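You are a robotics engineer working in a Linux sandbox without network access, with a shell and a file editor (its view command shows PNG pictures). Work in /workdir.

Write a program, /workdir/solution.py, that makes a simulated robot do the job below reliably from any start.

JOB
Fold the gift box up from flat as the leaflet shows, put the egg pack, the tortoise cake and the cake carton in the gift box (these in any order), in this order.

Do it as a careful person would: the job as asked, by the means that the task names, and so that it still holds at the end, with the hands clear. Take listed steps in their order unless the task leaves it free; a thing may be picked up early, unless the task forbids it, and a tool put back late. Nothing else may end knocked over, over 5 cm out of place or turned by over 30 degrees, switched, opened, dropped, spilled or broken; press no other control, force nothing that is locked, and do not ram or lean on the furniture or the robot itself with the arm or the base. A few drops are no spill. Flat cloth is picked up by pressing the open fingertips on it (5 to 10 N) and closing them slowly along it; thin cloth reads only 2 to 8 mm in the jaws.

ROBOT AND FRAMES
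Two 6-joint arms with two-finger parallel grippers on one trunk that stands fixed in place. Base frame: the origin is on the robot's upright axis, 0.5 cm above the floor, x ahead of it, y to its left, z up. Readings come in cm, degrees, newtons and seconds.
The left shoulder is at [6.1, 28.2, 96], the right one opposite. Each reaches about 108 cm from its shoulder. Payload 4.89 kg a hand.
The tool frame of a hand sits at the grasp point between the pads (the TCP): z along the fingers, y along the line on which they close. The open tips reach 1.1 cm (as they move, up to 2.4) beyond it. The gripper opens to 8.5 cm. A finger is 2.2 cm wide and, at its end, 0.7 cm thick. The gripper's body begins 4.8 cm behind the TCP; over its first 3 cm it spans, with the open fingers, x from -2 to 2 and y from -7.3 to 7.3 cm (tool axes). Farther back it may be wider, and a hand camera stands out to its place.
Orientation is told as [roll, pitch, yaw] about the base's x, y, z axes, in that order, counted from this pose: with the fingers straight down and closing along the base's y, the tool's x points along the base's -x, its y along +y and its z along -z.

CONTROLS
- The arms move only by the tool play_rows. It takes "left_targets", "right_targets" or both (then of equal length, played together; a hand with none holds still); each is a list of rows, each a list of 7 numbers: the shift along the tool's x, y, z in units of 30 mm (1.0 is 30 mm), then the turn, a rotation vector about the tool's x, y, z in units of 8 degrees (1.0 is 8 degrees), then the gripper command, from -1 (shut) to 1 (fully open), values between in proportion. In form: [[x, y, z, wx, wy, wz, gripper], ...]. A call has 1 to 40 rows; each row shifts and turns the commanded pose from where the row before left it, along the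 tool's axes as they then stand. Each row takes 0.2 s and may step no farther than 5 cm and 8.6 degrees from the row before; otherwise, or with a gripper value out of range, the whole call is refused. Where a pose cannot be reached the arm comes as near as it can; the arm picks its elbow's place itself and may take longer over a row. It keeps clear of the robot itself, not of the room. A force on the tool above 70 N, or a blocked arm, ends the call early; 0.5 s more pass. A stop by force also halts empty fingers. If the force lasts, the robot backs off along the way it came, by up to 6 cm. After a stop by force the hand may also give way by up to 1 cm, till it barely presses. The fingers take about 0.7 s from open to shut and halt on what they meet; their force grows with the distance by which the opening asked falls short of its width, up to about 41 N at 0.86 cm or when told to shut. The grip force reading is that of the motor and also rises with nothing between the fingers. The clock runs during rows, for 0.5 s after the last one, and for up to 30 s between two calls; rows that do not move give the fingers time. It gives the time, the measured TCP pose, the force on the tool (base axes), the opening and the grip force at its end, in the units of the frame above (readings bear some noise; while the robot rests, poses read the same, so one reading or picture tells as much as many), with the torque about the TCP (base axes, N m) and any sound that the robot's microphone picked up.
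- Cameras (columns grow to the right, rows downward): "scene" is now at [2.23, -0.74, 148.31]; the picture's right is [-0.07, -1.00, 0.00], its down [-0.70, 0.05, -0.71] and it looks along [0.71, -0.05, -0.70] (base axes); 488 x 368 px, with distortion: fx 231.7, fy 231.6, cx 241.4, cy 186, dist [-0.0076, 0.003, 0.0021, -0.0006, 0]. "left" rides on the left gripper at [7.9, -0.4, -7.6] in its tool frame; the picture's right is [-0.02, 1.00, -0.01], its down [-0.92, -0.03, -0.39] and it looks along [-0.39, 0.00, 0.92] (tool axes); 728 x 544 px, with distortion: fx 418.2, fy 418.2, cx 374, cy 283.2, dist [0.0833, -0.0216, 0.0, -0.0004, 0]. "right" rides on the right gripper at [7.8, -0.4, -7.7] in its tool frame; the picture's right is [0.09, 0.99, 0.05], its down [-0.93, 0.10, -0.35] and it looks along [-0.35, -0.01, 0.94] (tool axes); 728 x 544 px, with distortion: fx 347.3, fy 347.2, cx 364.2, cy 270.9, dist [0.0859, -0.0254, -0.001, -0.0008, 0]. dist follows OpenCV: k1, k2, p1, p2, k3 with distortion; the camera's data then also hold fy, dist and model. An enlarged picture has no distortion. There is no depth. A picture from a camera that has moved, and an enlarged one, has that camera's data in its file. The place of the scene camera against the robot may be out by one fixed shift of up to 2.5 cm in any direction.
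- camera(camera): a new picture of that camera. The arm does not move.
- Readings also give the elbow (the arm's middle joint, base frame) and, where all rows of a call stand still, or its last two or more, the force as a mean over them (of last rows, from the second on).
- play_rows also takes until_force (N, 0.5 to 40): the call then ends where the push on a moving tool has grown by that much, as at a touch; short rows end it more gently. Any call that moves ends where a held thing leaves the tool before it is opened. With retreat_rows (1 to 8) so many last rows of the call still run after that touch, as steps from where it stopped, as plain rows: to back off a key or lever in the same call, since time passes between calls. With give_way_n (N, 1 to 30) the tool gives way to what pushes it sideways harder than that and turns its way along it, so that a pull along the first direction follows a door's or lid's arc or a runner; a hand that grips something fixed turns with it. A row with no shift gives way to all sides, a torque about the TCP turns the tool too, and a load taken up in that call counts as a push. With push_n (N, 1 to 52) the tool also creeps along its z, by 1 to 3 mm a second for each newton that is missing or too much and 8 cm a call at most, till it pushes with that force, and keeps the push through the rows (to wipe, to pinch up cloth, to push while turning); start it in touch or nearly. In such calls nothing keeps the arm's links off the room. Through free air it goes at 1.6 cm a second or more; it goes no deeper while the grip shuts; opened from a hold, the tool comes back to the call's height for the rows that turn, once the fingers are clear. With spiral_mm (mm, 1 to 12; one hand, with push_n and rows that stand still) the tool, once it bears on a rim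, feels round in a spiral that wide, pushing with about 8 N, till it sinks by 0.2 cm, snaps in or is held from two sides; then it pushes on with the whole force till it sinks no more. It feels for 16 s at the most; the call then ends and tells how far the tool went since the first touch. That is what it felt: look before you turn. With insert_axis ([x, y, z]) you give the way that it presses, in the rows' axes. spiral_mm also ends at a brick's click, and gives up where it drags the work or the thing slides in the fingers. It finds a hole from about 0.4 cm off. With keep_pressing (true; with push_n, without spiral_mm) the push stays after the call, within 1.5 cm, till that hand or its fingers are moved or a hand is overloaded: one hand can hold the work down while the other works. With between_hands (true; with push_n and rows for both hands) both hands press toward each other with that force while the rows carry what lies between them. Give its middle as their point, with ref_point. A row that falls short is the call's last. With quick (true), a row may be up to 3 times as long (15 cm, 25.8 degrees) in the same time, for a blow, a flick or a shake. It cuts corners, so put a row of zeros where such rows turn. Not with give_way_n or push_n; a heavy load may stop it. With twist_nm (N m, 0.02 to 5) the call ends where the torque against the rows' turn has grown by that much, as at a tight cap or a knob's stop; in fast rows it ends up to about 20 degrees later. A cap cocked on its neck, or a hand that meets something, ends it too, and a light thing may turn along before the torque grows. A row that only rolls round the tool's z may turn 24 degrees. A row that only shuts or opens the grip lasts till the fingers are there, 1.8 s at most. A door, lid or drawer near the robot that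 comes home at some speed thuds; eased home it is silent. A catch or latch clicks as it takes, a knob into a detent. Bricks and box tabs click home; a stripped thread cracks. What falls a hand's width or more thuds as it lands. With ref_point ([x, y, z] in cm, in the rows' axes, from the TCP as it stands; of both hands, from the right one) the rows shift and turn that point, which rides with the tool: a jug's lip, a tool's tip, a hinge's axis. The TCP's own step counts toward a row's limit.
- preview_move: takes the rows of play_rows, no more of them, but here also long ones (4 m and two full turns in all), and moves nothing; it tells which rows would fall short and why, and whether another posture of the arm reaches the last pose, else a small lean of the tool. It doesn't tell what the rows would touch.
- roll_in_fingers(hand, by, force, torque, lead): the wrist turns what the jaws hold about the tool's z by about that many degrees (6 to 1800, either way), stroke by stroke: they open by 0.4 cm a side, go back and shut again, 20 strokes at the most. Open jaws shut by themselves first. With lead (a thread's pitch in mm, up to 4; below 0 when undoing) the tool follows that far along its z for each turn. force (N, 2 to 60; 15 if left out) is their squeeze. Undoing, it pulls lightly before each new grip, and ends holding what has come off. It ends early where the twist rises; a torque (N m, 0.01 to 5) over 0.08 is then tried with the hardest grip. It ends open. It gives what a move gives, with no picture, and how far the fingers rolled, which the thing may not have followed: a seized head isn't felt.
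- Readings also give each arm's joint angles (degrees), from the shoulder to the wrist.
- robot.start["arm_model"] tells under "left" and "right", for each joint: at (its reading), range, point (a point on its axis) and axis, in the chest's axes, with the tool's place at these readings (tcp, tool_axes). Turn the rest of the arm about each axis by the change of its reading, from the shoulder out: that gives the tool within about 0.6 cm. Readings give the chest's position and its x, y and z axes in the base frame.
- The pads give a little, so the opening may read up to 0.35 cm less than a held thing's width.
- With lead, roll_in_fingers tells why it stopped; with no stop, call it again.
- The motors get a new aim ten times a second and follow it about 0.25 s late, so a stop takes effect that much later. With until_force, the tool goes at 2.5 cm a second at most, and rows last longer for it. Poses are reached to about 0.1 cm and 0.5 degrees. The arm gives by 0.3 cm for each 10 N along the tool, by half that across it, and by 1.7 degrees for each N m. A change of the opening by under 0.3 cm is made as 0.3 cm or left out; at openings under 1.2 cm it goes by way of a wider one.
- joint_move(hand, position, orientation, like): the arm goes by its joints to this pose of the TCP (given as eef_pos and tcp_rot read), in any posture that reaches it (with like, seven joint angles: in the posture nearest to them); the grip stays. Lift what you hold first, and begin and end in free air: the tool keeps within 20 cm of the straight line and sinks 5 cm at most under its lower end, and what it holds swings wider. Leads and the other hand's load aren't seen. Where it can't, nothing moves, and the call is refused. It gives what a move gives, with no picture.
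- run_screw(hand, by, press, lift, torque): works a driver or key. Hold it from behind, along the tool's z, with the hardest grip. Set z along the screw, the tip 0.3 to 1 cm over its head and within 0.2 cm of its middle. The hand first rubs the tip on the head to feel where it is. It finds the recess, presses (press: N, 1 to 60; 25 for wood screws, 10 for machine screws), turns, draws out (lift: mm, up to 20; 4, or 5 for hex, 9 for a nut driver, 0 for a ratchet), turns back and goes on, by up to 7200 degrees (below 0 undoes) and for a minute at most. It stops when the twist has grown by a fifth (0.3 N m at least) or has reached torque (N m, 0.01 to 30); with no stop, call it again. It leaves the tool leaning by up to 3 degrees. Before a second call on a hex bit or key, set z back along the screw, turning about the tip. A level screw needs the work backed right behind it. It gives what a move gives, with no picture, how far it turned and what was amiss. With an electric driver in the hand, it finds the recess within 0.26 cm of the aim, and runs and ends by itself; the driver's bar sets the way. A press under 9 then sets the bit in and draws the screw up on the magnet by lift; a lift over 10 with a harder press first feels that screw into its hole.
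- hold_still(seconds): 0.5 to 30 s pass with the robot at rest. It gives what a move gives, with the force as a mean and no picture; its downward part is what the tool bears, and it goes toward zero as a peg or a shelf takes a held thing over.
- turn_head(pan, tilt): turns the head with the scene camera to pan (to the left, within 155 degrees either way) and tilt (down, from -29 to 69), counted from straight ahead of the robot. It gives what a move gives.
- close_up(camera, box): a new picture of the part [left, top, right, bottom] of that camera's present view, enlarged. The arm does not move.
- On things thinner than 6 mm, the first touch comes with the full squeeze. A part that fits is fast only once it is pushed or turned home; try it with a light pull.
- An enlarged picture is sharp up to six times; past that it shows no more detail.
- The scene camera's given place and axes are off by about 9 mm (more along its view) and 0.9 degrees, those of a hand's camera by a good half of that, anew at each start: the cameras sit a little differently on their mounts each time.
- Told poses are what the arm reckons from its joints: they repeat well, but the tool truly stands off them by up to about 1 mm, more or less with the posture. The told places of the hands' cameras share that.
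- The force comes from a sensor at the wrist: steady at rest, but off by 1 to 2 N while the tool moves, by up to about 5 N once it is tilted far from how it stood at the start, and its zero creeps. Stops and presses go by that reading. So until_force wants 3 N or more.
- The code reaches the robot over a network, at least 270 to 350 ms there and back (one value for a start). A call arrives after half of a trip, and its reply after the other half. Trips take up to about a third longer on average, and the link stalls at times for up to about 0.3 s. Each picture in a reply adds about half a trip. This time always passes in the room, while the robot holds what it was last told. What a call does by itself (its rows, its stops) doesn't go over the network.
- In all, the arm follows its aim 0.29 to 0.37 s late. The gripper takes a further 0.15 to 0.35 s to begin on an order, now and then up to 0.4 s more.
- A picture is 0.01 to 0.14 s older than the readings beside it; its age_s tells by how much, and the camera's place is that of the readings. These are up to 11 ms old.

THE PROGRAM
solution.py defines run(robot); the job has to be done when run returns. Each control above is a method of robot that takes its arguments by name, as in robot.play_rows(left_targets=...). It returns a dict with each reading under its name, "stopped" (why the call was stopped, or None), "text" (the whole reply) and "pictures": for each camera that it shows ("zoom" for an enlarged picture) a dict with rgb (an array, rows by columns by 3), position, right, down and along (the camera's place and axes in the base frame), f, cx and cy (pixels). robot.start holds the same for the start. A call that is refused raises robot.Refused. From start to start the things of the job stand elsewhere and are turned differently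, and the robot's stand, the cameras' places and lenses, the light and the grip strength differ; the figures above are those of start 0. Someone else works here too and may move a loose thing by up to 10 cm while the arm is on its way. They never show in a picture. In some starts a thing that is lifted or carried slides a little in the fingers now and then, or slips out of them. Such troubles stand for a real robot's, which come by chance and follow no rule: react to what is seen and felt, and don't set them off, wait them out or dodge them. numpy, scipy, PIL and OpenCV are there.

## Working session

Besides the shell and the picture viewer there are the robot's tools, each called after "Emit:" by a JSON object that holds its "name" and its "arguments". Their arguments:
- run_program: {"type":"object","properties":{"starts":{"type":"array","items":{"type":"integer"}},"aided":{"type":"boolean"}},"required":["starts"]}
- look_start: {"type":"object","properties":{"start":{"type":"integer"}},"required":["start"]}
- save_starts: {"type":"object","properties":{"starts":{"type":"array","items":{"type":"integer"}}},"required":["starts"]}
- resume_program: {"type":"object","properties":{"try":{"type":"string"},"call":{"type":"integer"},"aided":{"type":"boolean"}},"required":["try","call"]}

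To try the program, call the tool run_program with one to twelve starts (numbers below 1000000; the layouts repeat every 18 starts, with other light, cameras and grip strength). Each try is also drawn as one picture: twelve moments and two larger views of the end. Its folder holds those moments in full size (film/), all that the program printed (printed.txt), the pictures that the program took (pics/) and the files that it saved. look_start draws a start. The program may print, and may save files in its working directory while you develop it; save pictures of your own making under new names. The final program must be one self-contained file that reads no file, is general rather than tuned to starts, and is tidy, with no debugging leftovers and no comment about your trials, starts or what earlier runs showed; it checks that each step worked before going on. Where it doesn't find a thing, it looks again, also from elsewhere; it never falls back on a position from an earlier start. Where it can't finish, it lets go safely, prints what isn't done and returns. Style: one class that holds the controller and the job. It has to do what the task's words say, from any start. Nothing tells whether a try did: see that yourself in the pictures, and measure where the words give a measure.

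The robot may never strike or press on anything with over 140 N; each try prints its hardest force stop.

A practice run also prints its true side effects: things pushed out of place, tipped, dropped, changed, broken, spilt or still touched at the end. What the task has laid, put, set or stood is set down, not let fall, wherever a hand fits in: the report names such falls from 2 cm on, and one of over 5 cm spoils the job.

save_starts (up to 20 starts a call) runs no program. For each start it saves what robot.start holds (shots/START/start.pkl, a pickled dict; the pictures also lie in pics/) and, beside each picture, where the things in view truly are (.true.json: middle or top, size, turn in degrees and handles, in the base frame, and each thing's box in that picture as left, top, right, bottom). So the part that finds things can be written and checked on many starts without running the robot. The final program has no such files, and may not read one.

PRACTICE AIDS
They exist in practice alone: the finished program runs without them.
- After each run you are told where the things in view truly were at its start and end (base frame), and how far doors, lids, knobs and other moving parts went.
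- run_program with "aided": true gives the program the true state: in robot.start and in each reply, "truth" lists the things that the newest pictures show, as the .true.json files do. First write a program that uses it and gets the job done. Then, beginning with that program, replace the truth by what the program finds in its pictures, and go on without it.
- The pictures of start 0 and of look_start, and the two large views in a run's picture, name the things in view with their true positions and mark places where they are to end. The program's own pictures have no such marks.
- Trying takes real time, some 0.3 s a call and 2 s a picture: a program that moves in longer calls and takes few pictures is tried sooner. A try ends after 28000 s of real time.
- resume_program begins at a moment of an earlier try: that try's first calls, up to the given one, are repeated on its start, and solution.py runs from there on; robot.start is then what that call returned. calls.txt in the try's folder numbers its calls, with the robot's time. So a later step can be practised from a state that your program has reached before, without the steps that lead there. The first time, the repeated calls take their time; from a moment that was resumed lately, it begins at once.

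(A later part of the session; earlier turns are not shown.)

```bash
cd /workdir && ls && ls src dev runs && wc -l src/* && cat src/a_head.py src/b_init.py
```

```text
__pycache__
build.sh
col.py
col2.py
dev
grid.py
kin.py
mk.sh
pics
runs
shots
solution.py
src
start0
summ.py
summ2.py
tv.py
dev:
dry.py
e1.py
e10.py
e11.py
e12.py
e13.py
e2.py
e3.py
e4.py
e5.py
e6.py
e7.py
e8.py
e9.py
lib.py
r1.py
vis.py

runs:
002_start0
003_start17
004_start17
005_start17
006_start17
007_start17
008_start17
009_start17
010_start17
011_start17
012_start17
013_start17
014_start17
015_start17
016_start17
017_start17
018_start17
019_start17
021_start17
022_start1
023_start17
024_start17
025_start17

src:
a_head.py
b_init.py
c_motion.py
d_vision.py
e_fold.py
f_pack.py
z_dbg.py
  115 src/a_head.py
   58 src/b_init.py
   92 src/c_motion.py
  152 src/d_vision.py
  304 src/e_fold.py
  125 src/f_pack.py
   58 src/z_dbg.py
  904 total
"""Folds the gift box up from its flat blank and packs the three sweets into it.

Lengths are in cm and angles in degrees. The box frame has its origin on the table under the
middle of the box, X to the right along its long walls, Y away from the robot and Z up.
"""
import cv2
import numpy as np
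from scipy.ndimage import gaussian_filter1d
from scipy.optimize import least_squares
from scipy.spatial.transform import Rotation

X, Y, Z = np.eye(3)
FINGERS_DOWN = np.diag([-1.0, 1.0, -1.0])
SIDE = {'left': -1, 'right': 1, 'front': -1, 'back': 1}
OTHER = {'left': 'right', 'right': 'left'}
HANDS = ('left', 'right')
WALLS = ('front', 'back')

CARD = 0.18        # thickness of the blank
WALL_Y = 6.36      # crease of a long wall
WALL = 5.17        # height of a long wall
EAR_X = 9.35       # crease of an ear
END_X = 9.59       # crease of an outer end wall
OUTER, RIDGE, INNER = 5.2, 0.46, 5.1   # the three strips of an end flap
FLAP = OUTER + RIDGE + INNER
ROOM_X = 9.04      # inner face of a finished end wall
TRAY_FLOOR = 0.45

OPEN = 8.5
FINGER = 1.1       # half the width of a finger
CLEAR = 12         # height at which the fingertips pass over everything
WRIST_TO_TIPS, WRIST_ASIDE, WRIST_LINK = 26.6, 13.3, 10.0
ARM_SPAN = (17, 80.5)                  # usable distance from shoulder to wrist

CREASE_SECONDS = 6                     # a fold that is held springs back less
SLIDE_CREEP = 1.16                     # a fingertip goes this much farther than the card under it
PLANAR = {'x': 3, 'y': 3, 'yaw': 8}    # leeway of a thing's pose in a fit

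# Nominal width, height of the fingertips over the foot, how far the jaws first close past the
# width, and the least grip force.
SWEETS = {
    'cake carton': {'width': 5.0, 'grip height': 1.4, 'squeeze': 0.5, 'force': 7},
    'egg pack': {'width': 5.0, 'grip height': 1.1, 'squeeze': 0.5, 'force': 7},
    'tortoise cake': {'width': 5.2, 'grip height': 0.35, 'squeeze': 1.0, 'force': 3},
}


def turn(axis, degrees):
    return Rotation.from_rotvec(axis * np.radians(degrees)).as_matrix()


def ray(first, second, degrees):
    """The direction that lies so many degrees from first toward second."""
    return first * np.cos(np.radians(degrees)) + second * np.sin(np.radians(degrees))


def tool(yaw, lean=0.0, toward=X):
    """Tool axes in the box frame. At yaw 0 the fingers close along X and the camera is in front."""
    return turn(np.cross(Z, toward), lean) @ turn(Z, yaw + 90) @ FINGERS_DOWN


def overhang(opening):
    """How far the fingertips reach beyond the TCP."""
    return np.sqrt(5.715 ** 2 - (opening / 2 - 0.55) ** 2) - 3.28


def box_shape(pose, eye):
    """The panels of the box at the crease angles in pose, each by its face that is toward the eye."""
    def panel(origin, u, v, outline):
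        normal = u[[1, 2, 0]] * v[[2, 0, 1]] - u[[2, 0, 1]] * v[[1, 2, 0]]
        face = origin + normal * np.sign((eye - origin) @ normal) * CARD / 2
        return face + np.array(outline) @ np.array([u, v])

    def strip(length, near, far):
        return [(-near, 0), (near, 0), (far, length), (-far, length)]

    middle = Z * CARD / 2
    ear = [(0, 0.2), (5.5, 0.25), (5.95, 0.7), (5.95, 3.55), (3.5, 4.82), (0, 5.08)]
    parts = [panel(middle - Y * WALL_Y, X, Y, strip(2 * WALL_Y, END_X, END_X))]
    for wall in WALLS:
        out = Y * SIDE[wall]
        crease, up, inward = middle + out * WALL_Y, ray(out, Z, pose[wall]), ray(out, Z, pose[wall] + 90)
        parts.append(panel(crease, X, up, strip(WALL, EAR_X, EAR_X)))
        for end in HANDS:
            along = X * SIDE[end]
            parts.append(panel(crease + along * EAR_X, ray(along, inward, pose[end, wall]), up, ear))
    for end in HANDS:
        crease, angle = middle + X * SIDE[end] * END_X, 0
        for name, length, near, far in (('outer', OUTER, 6.47, 6.47), ('ridge', RIDGE, 6.1, 6.1),
                                        ('inner', INNER, 6.1, 5.85)):
            angle += pose[end, name]
            up = ray(X * SIDE[end], Z, angle)
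            parts.append(panel(crease, Y, up, strip(length, near, far)))
            crease = crease + up * length
    return parts


def turned_body(x, profile):
    """Points on an upright body of revolution, given as (radius, height) pairs."""
    around = np.radians(np.arange(0, 360, 15))
    return np.array([(x + r * np.cos(a), r * np.sin(a), z) for r, z in profile for a in around])


EGG = [(2.13 * np.cos(a), 3.0 + 2.5 * np.sin(a)) for a in np.radians(np.arange(-15, 90, 14))]
EGGS = [turned_body(-2.3, EGG), turned_body(2.3, EGG)]
CAKE = [turned_body(0, [(2.5, 0.3), (2.6, 0.9), (2.45, 1.6), (2.1, 2.2), (1.6, 2.55)])]
CARTON_LID = [np.array([(x, y, 3.75) for x in (-3.75, 3.75) for y in (-2.5, 2.5)])]

# For each thing: the convex parts that the cameras look for, and their colour.
LOOKS = {
    'gift box': (box_shape, 'red'),
    'cake carton': (lambda pose, eye: CARTON_LID, 'yellow'),
    'egg pack': (lambda pose, eye: EGGS, 'red'),
    'tortoise cake': (lambda pose, eye: CAKE, 'red'),
}


def outline_directions(image, weak):
    """Edge strength and direction as a doubled-angle vector, saturating above a weak contrast."""
    image = np.atleast_3d(cv2.GaussianBlur(image, (0, 0), 0.8))
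    gy, gx = np.gradient(image, axis=(0, 1))
    total = (gx * gx + gy * gy).sum(-1) + weak ** 2
    return np.dstack([(gx * gx - gy * gy).sum(-1) / total, (2 * gx * gy).sum(-1) / total])


def likeness(log_rgb, colour):
    """From 0 to 1, how well each pixel suits the colour."""
    redness = log_rgb[..., 0] - log_rgb[..., 1]
    if colour == 'red':
        return np.clip((redness - 0.52) / 0.26, 0, 1)
    return np.clip((log_rgb[..., 1] - log_rgb[..., 2]) / 0.6 - 4 * np.maximum(redness - 0.45, 0), 0, 1)


def place_of(pose):
    return np.array([pose['x'], pose['y'], pose['z']])


class GiftBoxJob:
    """The controller and the job. A step that cannot be done raises RuntimeError."""

    def __init__(self, robot):
        self.robot = robot
        self.reading = robot.start
        self.mounts = {(camera, i): 0.0 for camera in ('scene',) + HANDS for i in range(6)}
        self.box = {'x': 0.0, 'y': 0.0, 'z': 0.0, 'yaw': -90.0, 'scale': 1.0, 'front': 0.0, 'back': 0.0}
        self.box.update({(end, part): 0.0 for end in HANDS for part in WALLS + ('outer', 'ridge', 'inner')})
        self.sweets = {}
        self.aim = {hand: self.measured(hand) for hand in HANDS}
        self.opening = {hand: min(self.reading[hand + '_grip_width'], OPEN) for hand in HANDS}
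        self.carrying = None
        self.to_do = ['gift box'] + list(SWEETS)

    def run(self):
        try:
            self.find_blank()
            self.calibrate()
            self.fold_box()
            self.pack_sweets()
        except (RuntimeError, self.robot.Refused) as trouble:
            print(f'Stopped: {trouble}')
        self.let_go()
        for name in self.to_do:
            print('Not done:', 'folding the gift box' if name == 'gift box' else f'putting the {name} in the box')

    def let_go(self):
        """Sets down whatever is still held and takes both hands clear."""
        if self.carrying:
            point, axes, opening = self.waypoint(self.carrying)
            self.touch(self.carrying, point * [1, 1, 0])
            self.set_opening(self.carrying, opening + 1.8)
        for hand in HANDS:
            point, axes, opening = self.waypoint(hand)
            self.move(hand, (point + Z * max(24 - point[2], 0), axes, opening))
```

```bash
cd /workdir && cat src/c_motion.py src/d_vision.py
```

```text
    # ------------------------------------------------------------------ moving

    @property
    def frame(self):
        return turn(Z, self.box['yaw'])

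    def to_base(self, point):
        return place_of(self.box) + self.frame @ point

    def to_box(self, point):
        return (point - place_of(self.box)) @ self.frame

    def measured(self, hand):
        turned = Rotation.from_euler('xyz', self.reading[hand + '_tcp_rot'], degrees=True)
        return np.array(self.reading[hand + '_eef_pos'], float), turned.as_matrix() @ FINGERS_DOWN

    def waypoint(self, hand, pose=None):
        """The hand's aim, or another TCP pose, as (fingertips, axes, opening) in the box frame."""
        tcp, axes = pose or self.aim[hand]
        opening = self.opening[hand]
        return self.to_box(tcp + axes[:, 2] * overhang(opening)), self.frame.T @ axes, opening

    def fingertips(self, hand):
        return self.waypoint(hand, self.measured(hand))[0]

    def force(self, hand):
        return np.array(self.reading[hand + '_contact_force']) @ self.frame

    def spare_reach(self, hand, poses, shift=0):
        """The reach that is left at the worst of the poses; below 0 where one is too far or too near."""
        base = np.add(self.reading['chest position'], [6, -42 * SIDE[hand], 0])
        spare = []
        for point, axes in poses:
            fingers = self.frame @ axes[:, 2]
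            wrist = self.to_base(point + shift) - fingers * WRIST_TO_TIPS - base
            out = np.sqrt(max(wrist[:2] @ wrist[:2] - WRIST_ASIDE ** 2, 0))
            bearing = np.arctan2(wrist[1], wrist[0]) - SIDE[hand] * np.arctan2(WRIST_ASIDE, out)
            link = np.array([-fingers[2], fingers @ ray(X, Y, np.degrees(bearing))])
            span = np.linalg.norm([out, wrist[2]] - WRIST_LINK * link / np.linalg.norm(link))
            spare += [ARM_SPAN[1] - span, span - ARM_SPAN[0]]
        return min(spare)

    def move(self, hand, *waypoints, step=4.5, **options):
        """Goes straight through (fingertips, axes, opening) waypoints. False if the robot was stopped."""
        rows, aims = [], []
        (tcp, axes), opening = self.aim[hand], self.opening[hand]
        for point, box_axes, new_opening in waypoints:
            new_axes, new_opening = self.frame @ box_axes, np.clip(new_opening, 0, OPEN)
            shift = self.to_base(point) - new_axes[:, 2] * overhang(new_opening) - tcp
            spin = Rotation.from_matrix(axes.T @ new_axes).as_rotvec()
            count = int(max(np.linalg.norm(shift) / step, np.degrees(np.linalg.norm(spin)) / 8.4) * 0.999) + 1
            for opening in np.linspace(opening, new_opening, count + 1)[1:]:
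                rows.append(np.r_[shift @ axes / count / 3, np.degrees(spin) / count / 8, 2 * opening / OPEN - 1].tolist())
                tcp, axes = tcp + shift / count, axes @ Rotation.from_rotvec(spin / count).as_matrix()
                aims.append(((tcp, axes), opening))
        for first in range(0, len(rows), 40):
            self.reading = self.robot.play_rows(**{hand + '_targets': rows[first:first + 40]}, **options)
            self.aim[hand], self.opening[hand] = aims[first:first + 40][-1]
            if self.reading['stopped'] or 'out of reach' in self.reading['text']:
                self.aim[hand] = self.measured(hand)
            if self.reading['stopped']:
                return False
        return True

    def travel(self, hand, point, axes, opening, height=CLEAR, leeway=1.0):
        """Goes up, over and down to within leeway of a place in free air."""
        here, old_axes, old_opening = self.waypoint(hand)
        top = max(here[2], point[2], height)
        goal = (point, axes, opening)
        path = [(here + Z * (top - here[2]), old_axes, old_opening), (point + Z * (top - point[2]), axes, opening), goal]
        for _ in range(3):
            if not self.move(hand, *path):
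                raise RuntimeError(f'the {hand} arm was held up: {self.reading["stopped"]}')
            reached, reached_axes, _ = self.waypoint(hand, self.measured(hand))
            if np.linalg.norm(reached - point) < 0.2 and abs(reached_axes - axes).max() < 0.02:
                return
            self.aim[hand], path = self.measured(hand), [goal]
        if np.linalg.norm(reached - point) > leeway:
            raise RuntimeError(f'the {hand} hand cannot reach its work')

    def touch(self, hand, point, newtons=4):
        """Goes slowly toward the point; True if the hand met something on the way."""
        _, axes, opening = self.waypoint(hand)
        return not self.move(hand, (point, axes, opening), step=0.3, until_force=newtons)

    def set_opening(self, hand, opening):
        point, axes, _ = self.waypoint(hand)
        self.move(hand, *[(point, axes, opening)] * 4)

    def wait(self, seconds):
        self.reading = self.robot.hold_still(seconds=seconds)

    # ------------------------------------------------------------------ seeing

    def picture(self, camera, window=None):
        if window is None:
            shot = self.robot.camera(camera=camera)['pictures'][camera]
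        else:
            shot = self.robot.close_up(camera=camera, box=window)['pictures']['zoom']
        smooth = cv2.GaussianBlur(np.asarray(shot['rgb'], np.float32), (0, 0), 0.8)
        return dict(shot, camera=camera, colour=np.log(smooth + 8), position=np.array(shot['position']),
                    axes=np.array([shot['right'], shot['down'], shot['along']]))

    def project(self, view, points, mounts=None):
        """Pixels of base-frame points, allowing for how the camera sits on its mount."""
        error = [(mounts or self.mounts)[view['camera'], i] for i in range(6)]
        local = (points - view['position']) @ view['axes'].T - error[:3]
        local = local @ Rotation.from_rotvec(np.radians(error[3:])).as_matrix()
        depth = np.maximum(local[..., 2], 0.5)
        x, y = local[..., 0] / depth, local[..., 1] / depth
        k1, k2, p1, p2, k3 = view['dist'] if view.get('dist') is not None else [0] * 5
        r2 = np.minimum(x * x + y * y, 3)
        radial = 1 + r2 * (k1 + r2 * (k2 + r2 * k3)) + 2 * (p1 * y + p2 * x)
        return np.stack([view['cx'] + view['f'] * (x * radial + p2 * r2),
                         view['cy'] + (view.get('fy') or view['f']) * (y * radial + p1 * r2)], -1)

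    @staticmethod
    def sample(image, pixels):
        return cv2.remap(image, pixels.astype(np.float32), None, cv2.INTER_LINEAR, borderMode=cv2.BORDER_REPLICATE)

    @staticmethod
    def in_view(view, pixels, margin=0):
        size = np.array(view['colour'].shape[1::-1])
        return ((pixels > margin) & (pixels < size - 1 - margin)).all(-1)

    @staticmethod
    def parts(name, pose, eye):
        """The convex parts of a thing at a pose, in the base frame."""
        frame, place = turn(Z, pose['yaw']), place_of(pose)
        size = np.array([pose['scale'], pose['scale'], 1])
        return [part * size @ frame.T + place for part in LOOKS[name][0](pose, (eye - place) @ frame)]

    @staticmethod
    def draw(outlines, size):
        mask = np.zeros(size, np.float32)
        for outline in outlines:
            corners = np.round(np.clip(outline, -4000, 4000) * 8).astype(np.int32)
            cv2.fillConvexPoly(mask, cv2.convexHull(corners), 1, shift=3)
        return mask

    def silhouette(self, name, pose, view):
        outlines = [self.project(view, part) for part in self.parts(name, pose, view['position'])]
        return self.draw(outlines, view['colour'].shape[:2])

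    def search(self, name, pose, view, span, heights=None, yaws=range(-180, 0, 5), avoid=()):
        """The pose within span of the given one at which the thing's plan best matches the picture."""
        per_cm, scales = (2, [1.0]) if name == 'gift box' else (6, [0.93, 1.0, 1.07])
        at_origin = {**pose, 'x': 0, 'y': 0, 'z': 0, 'scale': max(scales)}
        points = np.vstack(self.parts(name, at_origin, Z * 100))
        half = int((np.linalg.norm(points[:, :2], axis=1).max() * per_cm) + 6)
        templates = {}
        for scale in scales:
            for yaw in yaws:
                parts = self.parts(name, {**at_origin, 'yaw': yaw, 'scale': scale}, Z * 100)
                mask = self.draw([part[:, :2] * per_cm + half for part in parts], (2 * half + 1,) * 2)
                edges = outline_directions(mask, 0.3)
                ring = cv2.dilate(mask, np.ones((9, 9))) - mask
                templates[yaw, scale] = np.dstack([edges / np.linalg.norm(edges, axis=-1).sum(),
                                                   mask / mask.sum() - 0.7 * ring / ring.sum()])
        steps = np.arange(-span * per_cm - half, span * per_cm + half + 1) / per_cm
        grid = np.dstack(np.meshgrid(pose['x'] + steps, pose['y'] + steps))
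        places = grid[half:-half, half:-half]
        best, found = -np.inf, pose
        for z in heights or [pose['z']]:
            pixels = self.project(view, np.dstack([grid, np.full(grid.shape[:2], z + points[:, 2].mean())]))
            plan = self.sample(view['colour'], pixels)
            features = np.dstack([outline_directions(plan, 0.06), likeness(plan, LOOKS[name][1])])
            features *= self.in_view(view, pixels)[..., None]
            for (yaw, scale), template in templates.items():
                scores = cv2.matchTemplate(features, template, cv2.TM_CCORR)
                for place, radius in avoid:
                    scores[np.linalg.norm(places - place[:2], axis=-1) < radius] = -1
                if scores.max() > best:
                    x, y = places.reshape(-1, 2)[scores.argmax()]
                    best, found = scores.max(), {**pose, 'x': x, 'y': y, 'z': z, 'yaw': yaw, 'scale': scale}
        return found, best

    def match_outline(self, name, pose, view, reach, by_redness):
        """For points along the expected outline, the edges that the picture shows within reach of them."""
        parts = self.parts(name, pose, view['position'])
        pixels = self.project(view, np.vstack(parts))
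        spots, first = [], 0
        for part in parts:
            corners = pixels[first:first + len(part)].astype(np.float32)
            hull = cv2.convexHull(corners, returnPoints=False).ravel() + first
            for a, b in zip(hull, np.roll(hull, -1)):
                count = min(int(np.linalg.norm(pixels[b] - pixels[a]) / 7 + 0.7), 100)
                spots += [(a, b, (i + 0.5) / count) for i in range(count)]
            first += len(part)
        a, b, share = np.reshape(spots or [(0, 1, 0.5)], (-1, 3)).T
        a, b, share = a.astype(int), b.astype(int), share[:, None]
        along = pixels[b] - pixels[a]
        points = pixels[a] + along * share
        along /= np.linalg.norm(along, axis=1, keepdims=True) + 1e-9
        normals = along[:, ::-1] * [1, -1]
        wide = int(reach * view['f'] / np.linalg.norm(place_of(pose) - view['position'])) + 3
        offsets = np.arange(-wide, wide + 1)
        lines = points[:, None] + normals[:, None] * offsets[:, None]
        beside = points[:, None] + normals[:, None] * np.array([[2.5], [6], [10]])
        outer = (self.sample(self.silhouette(name, pose, view), beside).max(1) < 0.1) & self.in_view(view, points, 4)
        colours = np.mean([self.sample(view['colour'], lines + along[:, None] * i) for i in (-2, 0, 2)], 0)
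        if by_redness:
            inside = np.clip((colours[..., 0] - colours[..., 1] - 0.35) / 0.6, 0, 1)
        else:
            inside = -np.tanh(np.linalg.norm(colours - colours[:, :2].mean(1, keepdims=True), axis=-1) / 0.45)
        drop = -gaussian_filter1d(inside, 1.2, axis=1, order=1, mode='nearest')
        peak = (drop * np.exp(-0.5 * (offsets / wide) ** 2))[:, 1:-1].argmax(1) + 1
        before, top, after = (drop[np.arange(len(drop)), peak + i] for i in (-1, 0, 1))
        shift = offsets[peak] + np.clip((after - before) / np.maximum(4 * top - 2 * before - 2 * after, 1e-6), -1, 1)
        seen = outer & (top > 0.05)
        return {'a': a[seen], 'b': b[seen], 'share': share[seen], 'normals': normals[seen],
                'edges': (points + normals * shift[:, None])[seen], 'expected': outer.sum()}

    def fit(self, name, pose, views, free, reaches, by_redness=True):
        """Fits the outline of a thing to the pictures. free maps what may change to its leeway.

        Gives the pose, which includes the camera mounts, and the share of the outline that the
        worst of the pictures bears out.
        """
        start = {**pose, **self.mounts}
        change = np.zeros(len(free))

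        def changed(by):
            return {**start, **{key: start[key] + leeway * step for (key, leeway), step in zip(free.items(), by)}}

        def misses(by):
            state, result = changed(by), []
            for view, match in zip(views, matches):
                corners = np.vstack(self.parts(name, state, view['position']))
                points = corners[match['a']] * (1 - match['share']) + corners[match['b']] * match['share']
                result.append(((self.project(view, points, state) - match['edges']) * match['normals']).sum(1))
            return result

        for reach in reaches:
            known, self.mounts = self.mounts, changed(change)
            matches = [self.match_outline(name, changed(change), view, reach, by_redness) for view in views]
            self.mounts = known
            for _ in range(2):
                weights = 0.4 / np.hypot(1, np.concatenate(misses(change)) / (0.5 + 3 * reach))
                change = least_squares(lambda by: np.r_[np.concatenate(misses(by)) * weights, by],
                                       change, method='lm', xtol=1e-3, ftol=1e-3).x
        support = [(abs(miss) < 2).sum() / max(match['expected'], 12) for miss, match in zip(misses(change), matches)]
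        return changed(change), min(support)
```

```bash
cd /workdir && cat src/e_fold.py
```

```text
    # ------------------------------------------------------------------ finding the box

    def find_blank(self):
        """Finds the blank and, roughly, the table's height with the head camera."""
        for head in (None, (0, 50), (-30, 50), (30, 50), (0, 30)):
            if head:
                self.reading = self.robot.turn_head(pan=head[0], tilt=head[1])
            view = self.picture('scene')
            guess, score = self.search('gift box', {**self.box, 'x': 65, 'y': 0}, view, 55, range(62, 90, 4))
            pose, support = self.fit('gift box', guess, [view], {**PLANAR, 'z': 5}, (2, 1, 0.5))
            if score > 0.8 and support > 0.55:
                self.box = pose
                return
        raise RuntimeError('the flat gift box was not found')

    def calibrate(self):
        """Feels the table's height, then fits the blank and both hand cameras' mounts to six views."""
        first, second = self.hands_by_distance()
        for _ in range(4):
            views = {}
            for hand in (first, second):
                self.go_to_see(hand, np.array([SIDE[hand] * 11, -2, 27]), tool(0))
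            for hand in (second, first):
                views[hand] = self.picture(hand)
            guess, _ = self.search('gift box', self.box, views[first], 18, [self.box['z'] + i for i in (-4, -2, 0, 2, 4)])
            pose, support = self.fit('gift box', guess, [views[first]], {**PLANAR, 'z': 4}, (1.5, 0.7, 0.3))
            if support < 0.3:
                self.find_blank()
                continue
            self.box = pose
            spot = X * SIDE[first] * 7
            self.travel(first, spot + Z * 3, tool(0), 0)
            if not self.touch(first, spot - Z * 3):
                continue
            self.box['z'] += self.fingertips(first)[2] - CARD
            for hand in (first, second):
                for place, axes in ((np.array([SIDE[hand] * 14, -4, 14]), tool(0)), self.lookout(hand)):
                    self.go_to_see(hand, place, axes)
                    views[hand, place[2]] = self.picture(hand)
            free = {**PLANAR, **{(hand, i): 0.7 for hand in HANDS for i in range(6)}}
            pose, support = self.fit('gift box', self.box, list(views.values()), free, (2, 1, 0.4, 0.25))
            if support > 0.6:
                self.box, self.mounts = pose, {key: pose[key] for key in self.mounts}
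                return
        raise RuntimeError('the flat gift box could not be measured')

    def hands_by_distance(self):
        return sorted(HANDS, key=lambda hand: SIDE[hand] * self.box['y'])

    def lookout(self, hand):
        """The pose from which a hand watches its end of the box."""
        out = X * SIDE[hand]
        if 'gift box' in self.to_do:
            return out * 12 + Z * 17, tool(90 * SIDE[hand])
        return out * 19 + Z * 17, tool(90 * SIDE[hand], 18, out)

    def go_to_see(self, hand, place, axes):
        """Takes the open hand to a viewpoint, or as near to it as the arm reaches."""
        homeward = self.to_box(np.add(self.reading['chest position'], -Y * SIDE[hand] * 42)) * [1, 1, 0]
        places = [place + homeward * share for share in np.arange(0, 0.2, 0.01)]
        self.travel(hand, next((p for p in places if self.spare_reach(hand, [(p, axes)]) > 0), place),
                    axes, OPEN, leeway=10)

    def read_crease(self, view, crease, angles):
        """Takes the first of the angles at which the box covers the red in the picture best."""
        red = likeness(view['colour'], 'red') - 0.5
        cover = np.array([(self.silhouette('gift box', {**self.box, crease: a}, view) * red).sum() for a in angles])
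        self.box[crease] = angles[np.argmax(cover > cover.max() - 40)]

    def look_at_box(self, hand, creases=None):
        """Updates the box's place and creases from the hand's camera. Gives how far the box has moved."""
        before = self.to_base(X * 10), self.to_base(-X * 10)
        angles = {key: 6 for key in (*WALLS, (hand, 'outer')) if self.box[key] and 'gift box' in self.to_do}
        for attempt in range(6):
            place, axes = self.lookout(hand)
            self.go_to_see(hand, place + Z * 5 * (attempt // 2), axes)
            view = self.picture(hand)
            for crease, choices in (creases or {}).items():
                self.read_crease(view, crease, choices)
            pose, support = self.fit('gift box', self.box, [view], {**PLANAR, **angles}, (1.2, 0.5, 0.25))
            if support < 0.6:
                guess, _ = self.search('gift box', self.box, view, 14, yaws=self.box['yaw'] + np.arange(-40, 41, 4))
                afresh = self.fit('gift box', guess, [view], {**PLANAR, **angles}, (3, 2, 1, 0.5, 0.25))
                pose, support = max((pose, support), afresh, key=lambda result: result[1])
            if support > 0.45:
                settled = np.linalg.norm(place_of(pose) - place_of(self.box)) < 2
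                self.box = pose
                if settled:
                    return np.linalg.norm([self.to_base(X * 10) - before[0], self.to_base(-X * 10) - before[1]], axis=1).max()
        raise RuntimeError('the gift box is not where or as it should be')

    # ------------------------------------------------------------------ folding

    def fold_box(self):
        """Follows the leaflet: long walls, ears, outer end walls, inner end walls."""
        home, near = place_of(self.box), self.hands_by_distance()[0]
        far = OTHER[near]
        for wall in sorted(WALLS, key=lambda wall: self.spare_reach(near, self.wall_poses(near, wall)) < 0):
            self.bring_within_reach({near: self.wall_poses(near, wall)}, home)
            self.fold_wall(near, wall)
        self.bring_within_reach({hand: self.end_poses(hand) for hand in HANDS}, home)
        for hand in (near, far):
            self.pin(OTHER[hand], -X * SIDE[hand] * 4, 22)
            self.fold_ears(hand)
        self.raise_end(far)
        self.pin(far, X * SIDE[far] * 4.5, 22)
        self.raise_end(near)
        self.roll_end(near)
        self.pin(near, X * SIDE[near] * 4, 22)
        self.roll_end(far)
        self.to_do.remove('gift box')

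    def pin(self, hand, spot, lean):
        """Holds the floor down with shut fingers that lean away from the other hand."""
        axes = tool(90 * SIDE[hand], lean, X * SIDE[hand])
        self.go_to_see(OTHER[hand], *self.lookout(OTHER[hand]))
        for _ in range(4):
            self.travel(hand, spot + Z * 7, axes, 0)
            self.move(hand, (spot + Z * 1.5, axes, 0), until_force=8)
            on_floor = self.touch(hand, spot - Z * 0.5) and self.fingertips(hand)[2] < 1.2
            if on_floor:
                self.move(hand, *[self.waypoint(hand)] * 5, push_n=35, keep_pressing=True,
                          insert_axis=(-Z @ axes).tolist())
            if self.look_at_box(OTHER[hand]) < 1.2 and on_floor:
                return
        raise RuntimeError('the gift box could not be held down')

    @staticmethod
    def wall_poses(hand, wall):
        out, aside = Y * SIDE[wall], X * SIDE[hand] * 3.5
        return [(out * 13.3 - aside, tool(0)), (out * 12.3 - aside, tool(0, 20, out)),
                (out * 13.3 + aside, tool(0, 10, out))]

    @staticmethod
    def end_poses(hand):
        out = X * SIDE[hand]
        at_ears = [(out * x + Y * y, tool(0)) for x, y in ((12, 10), (12, -10), (6, 3.5), (6, -3.5))]
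        return at_ears + [(out * 22, tool(90 * SIDE[hand], 20, out))]

    def bring_within_reach(self, work, home):
        """Slides the blank to the front or back, into the room that a raised wall has freed, if the work needs it."""
        def spare(way):
            return min(self.spare_reach(hand, poses, Y * way) for hand, poses in work.items())

        if spare(0) > 0:
            return
        hand, away = self.hands_by_distance()[0], -self.to_box(home)[1]
        front, back = (13.5 if self.box[wall] > 60 else 3 for wall in WALLS)
        way = max(sorted(np.linspace(-front, back, 55) - away, key=abs), key=lambda way: min(spare(way), 1))
        while away + way < -7 and way < -1:
            front_edge = Y * (way - WALL_Y + 1.5)
            self.travel(hand, front_edge + Z * 0.7 + X * SIDE[hand] * (0 if way < -5 else 24), tool(0), 0)
            if self.touch(hand, self.waypoint(hand)[0] - Z * 1.4):
                break
            way += 2
        self.slide_box(Y * way)

    def slide_box(self, shift):
        """Draws the box over the table with the fingertips on its floor."""
        goal, (hand, other) = self.to_base(shift), self.hands_by_distance()
        axes = tool(90 * SIDE[hand])
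        for _ in range(3):
            way = self.to_box(goal) * SLIDE_CREEP
            if np.linalg.norm(way) < 1:
                return
            place, watching = self.lookout(other)
            self.go_to_see(other, place + way + X * SIDE[other] * 4, watching)
            self.travel(hand, Z * 7, axes, 0)
            if self.touch(hand, -Z * 0.5) and self.fingertips(hand)[2] < 0.7:
                here = self.waypoint(hand)
                self.move(hand, here, here, here, (here[0] + way, axes, 0), step=0.6, push_n=10)
                self.box['x'], self.box['y'], _ = self.to_base(self.fingertips(hand) / SLIDE_CREEP)
            self.look_at_box(hand)

    @staticmethod
    def side_at(point, axes, out):
        """The waypoint that has the inward narrow side of the shut fingertips at the point."""
        return point + axes[:, 0] * np.sign(axes[:, 0] @ out) * FINGER, axes, 0

    def lift_edge(self, hand, edge, out, yaw, lean):
        """Presses shut fingers against the edge of a flat panel and takes it up by friction.

        Gives the force that the panel then puts on them.
        """
        axes, start = tool(yaw), edge + out * (FINGER + 0.5)
        self.travel(hand, start + Z * 0.5, axes, 0)
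        unloaded = self.force(hand)
        if not self.touch(hand, start - Z * 0.6):
            raise RuntimeError('there is no table beside the gift box')
        point = self.waypoint(hand)[0] - Z * 0.03 - out * 0.35
        for _ in range(12):
            point = point - out * 0.15
            self.move(hand, (point, axes, 0))
            if (self.force(hand) - unloaded) @ out > 7:
                break
        radius = WALL - (self.fingertips(hand) - point) @ out - 0.05
        centre = point - out * (FINGER + radius)
        self.move(hand, *[self.side_at(centre + ray(out, Z, a) * radius, tool(yaw, min(a, lean), out), out)
                          for a in (2, 4, 7, 11, *range(15, 51, 5))])
        return np.linalg.norm(self.force(hand) - unloaded)

    def fold_wall(self, hand, wall):
        """Bends a long wall so far over that it springs back upright."""
        out, aside = Y * SIDE[wall], X * SIDE[hand] * 3.5
        crease, axes, over = out * WALL_Y + aside + Z * CARD / 2, tool(0, 10, out), 156

        def on_face(angle):
            return self.side_at(crease + ray(out, Z, angle) * 4 - ray(out, Z, angle + 90) * CARD / 2, axes, out)

        self.pin(OTHER[hand], -aside - out * 2.3, 32)
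        for _ in range(8):
            if self.box[wall] < 60:
                if self.lift_edge(hand, out * (WALL_Y + WALL) - aside, out, 0, 20) < 2.8:
                    continue
                beside = out * (WALL_Y + 6) + Z * 2.5
                self.move(hand, *[self.side_at(point, axes, out) for point in (
                    beside - aside, beside + aside, beside + aside - Z * 1.8)], step=2)
            else:
                self.travel(hand, *self.side_at(crease + out * 6 + Z, axes, out))
            self.move(hand, *[self.side_at(crease + ray(out, Z, a) * 5.2 - Z * 1.3, axes, out) for a in range(25, 81, 6)],
                      *map(on_face, np.linspace(88, over, 9)))
            self.wait(CREASE_SECONDS)
            self.move(hand, *map(on_face, (140, 125, 110, 95, 75)))
            self.box[wall] = 90
            self.look_at_box(hand, {wall: range(120, -1, -4)})
            if 80 < self.box[wall] < 102:
                return
            over = min(over + 4, 164)
        raise RuntimeError(f'the {wall} wall does not stay upright')

    def fold_ears(self, hand):
        """Swings both ears of one end so far in that they spring back square to their walls."""
        along, axes = X * SIDE[hand], tool(0)

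        def on_ear(wall, angle):
            inward = -Y * SIDE[wall]
            behind = ray(along, inward, angle - 90)
            across, narrow = abs(behind[:2])
            finger = max(0.6 * across + 1.1 * narrow, 1.3 * across + 0.75 * narrow) + CARD / 2
            return along * EAR_X - inward * 6.4 + Z * 1.8 + ray(along, inward, angle) * 4.3 + behind * finger, axes, 0

        for _ in range(3):
            for wall in WALLS:
                if self.box[hand, wall] < 60:
                    self.travel(hand, *on_ear(wall, -35), height=7.5)
                    self.move(hand, *[on_ear(wall, a) for a in np.linspace(-20, 146, 15)])
                    self.wait(CREASE_SECONDS)
                    self.move(hand, *[on_ear(wall, a) for a in (125, 105, 85, 65)])
            self.look_at_box(hand, {(hand, wall): (85, 0, -10, -20) for wall in WALLS})
            if all(self.box[hand, wall] > 60 for wall in WALLS):
                return
        raise RuntimeError(f'the {hand} ears do not stay in')

    @staticmethod
    def under_flap(out, angle):
        """A point somewhat below the free edge of an end flap that stands at the angle."""
        return out * END_X + ray(out, Z, angle) * (FLAP - 0.05) - Z * 1.7

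    def raise_end(self, hand):
        """Lifts an end flap and stands its outer wall against the ears."""
        out, yaw = X * SIDE[hand], 90 * SIDE[hand]
        axes = tool(yaw, 15, out)
        for _ in range(8):
            if self.box[hand, 'outer'] < 10:
                self.lift_edge(hand, out * (END_X + FLAP), out, yaw, 20)
                first = 32
            else:
                first = max(self.box[hand, 'outer'] - 6, 11)
                self.travel(hand, *self.side_at(self.under_flap(out, first) + out * 0.6, axes, out))
            self.move(hand, *[self.side_at(self.under_flap(out, a), axes, out) for a in np.linspace(first, 97, 12)])
            self.wait(2)
            self.move(hand, *[self.side_at(self.under_flap(out, a), axes, out) for a in (80, 65, 50, 38)])
            self.box[hand, 'outer'] = 50
            self.look_at_box(hand, {(hand, 'outer'): range(72, -1, -3)})
            if self.box[hand, 'outer'] > 35:
                return
        raise RuntimeError(f'the {hand} end wall does not come up')

    def roll_end(self, hand):
        """One finger rolls the inner wall over the ears while the other backs the outer wall."""
        out, axes = X * SIDE[hand], tool(0)

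        def astride(inner, outer, z):
            return out * (inner + outer) / 2 + Z * z, axes, outer - inner

        def behind_flap(angle, opening):
            x, _, z = self.under_flap(X, angle)
            return astride(x + 1.3, x + 1.3 + opening, z)

        for _ in range(4):
            self.travel(hand, *behind_flap(28, 0))
            self.move(hand, *[behind_flap(a, min((a - 28) / 6, 5.5)) for a in range(34, 95, 6)],
                      astride(8, 13.5, 8), astride(6.5, 12, 6.8), astride(6, 11.5, 5.6), step=1.2)
            for stage in ([(6, 11.3, 4.5), (6, 9.8, 4.2)], [(6.4, 9.8, 3.2)], [(7.4, 9.8, 2.0)], [(8.3, 9.75, 1.4)]):
                self.move(hand, *[astride(*fingers) for fingers in stage], step=0.5)
            self.move(hand, *[astride(9.36, 9.36, 1.4)] * 6)
            squeezed = self.reading[hand + '_grip_width']
            self.set_opening(hand, 2.7)
            self.box.update({(hand, part): 90 for part in ('outer', 'ridge', 'inner', *WALLS)})
            self.look_at_box(hand, {(hand, 'outer'): range(90, 20, -5)})
            if 0.2 < squeezed < 1.3 and self.box[hand, 'outer'] > 80:
                return
        raise RuntimeError(f'the tabs of the {hand} end do not lock')
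```

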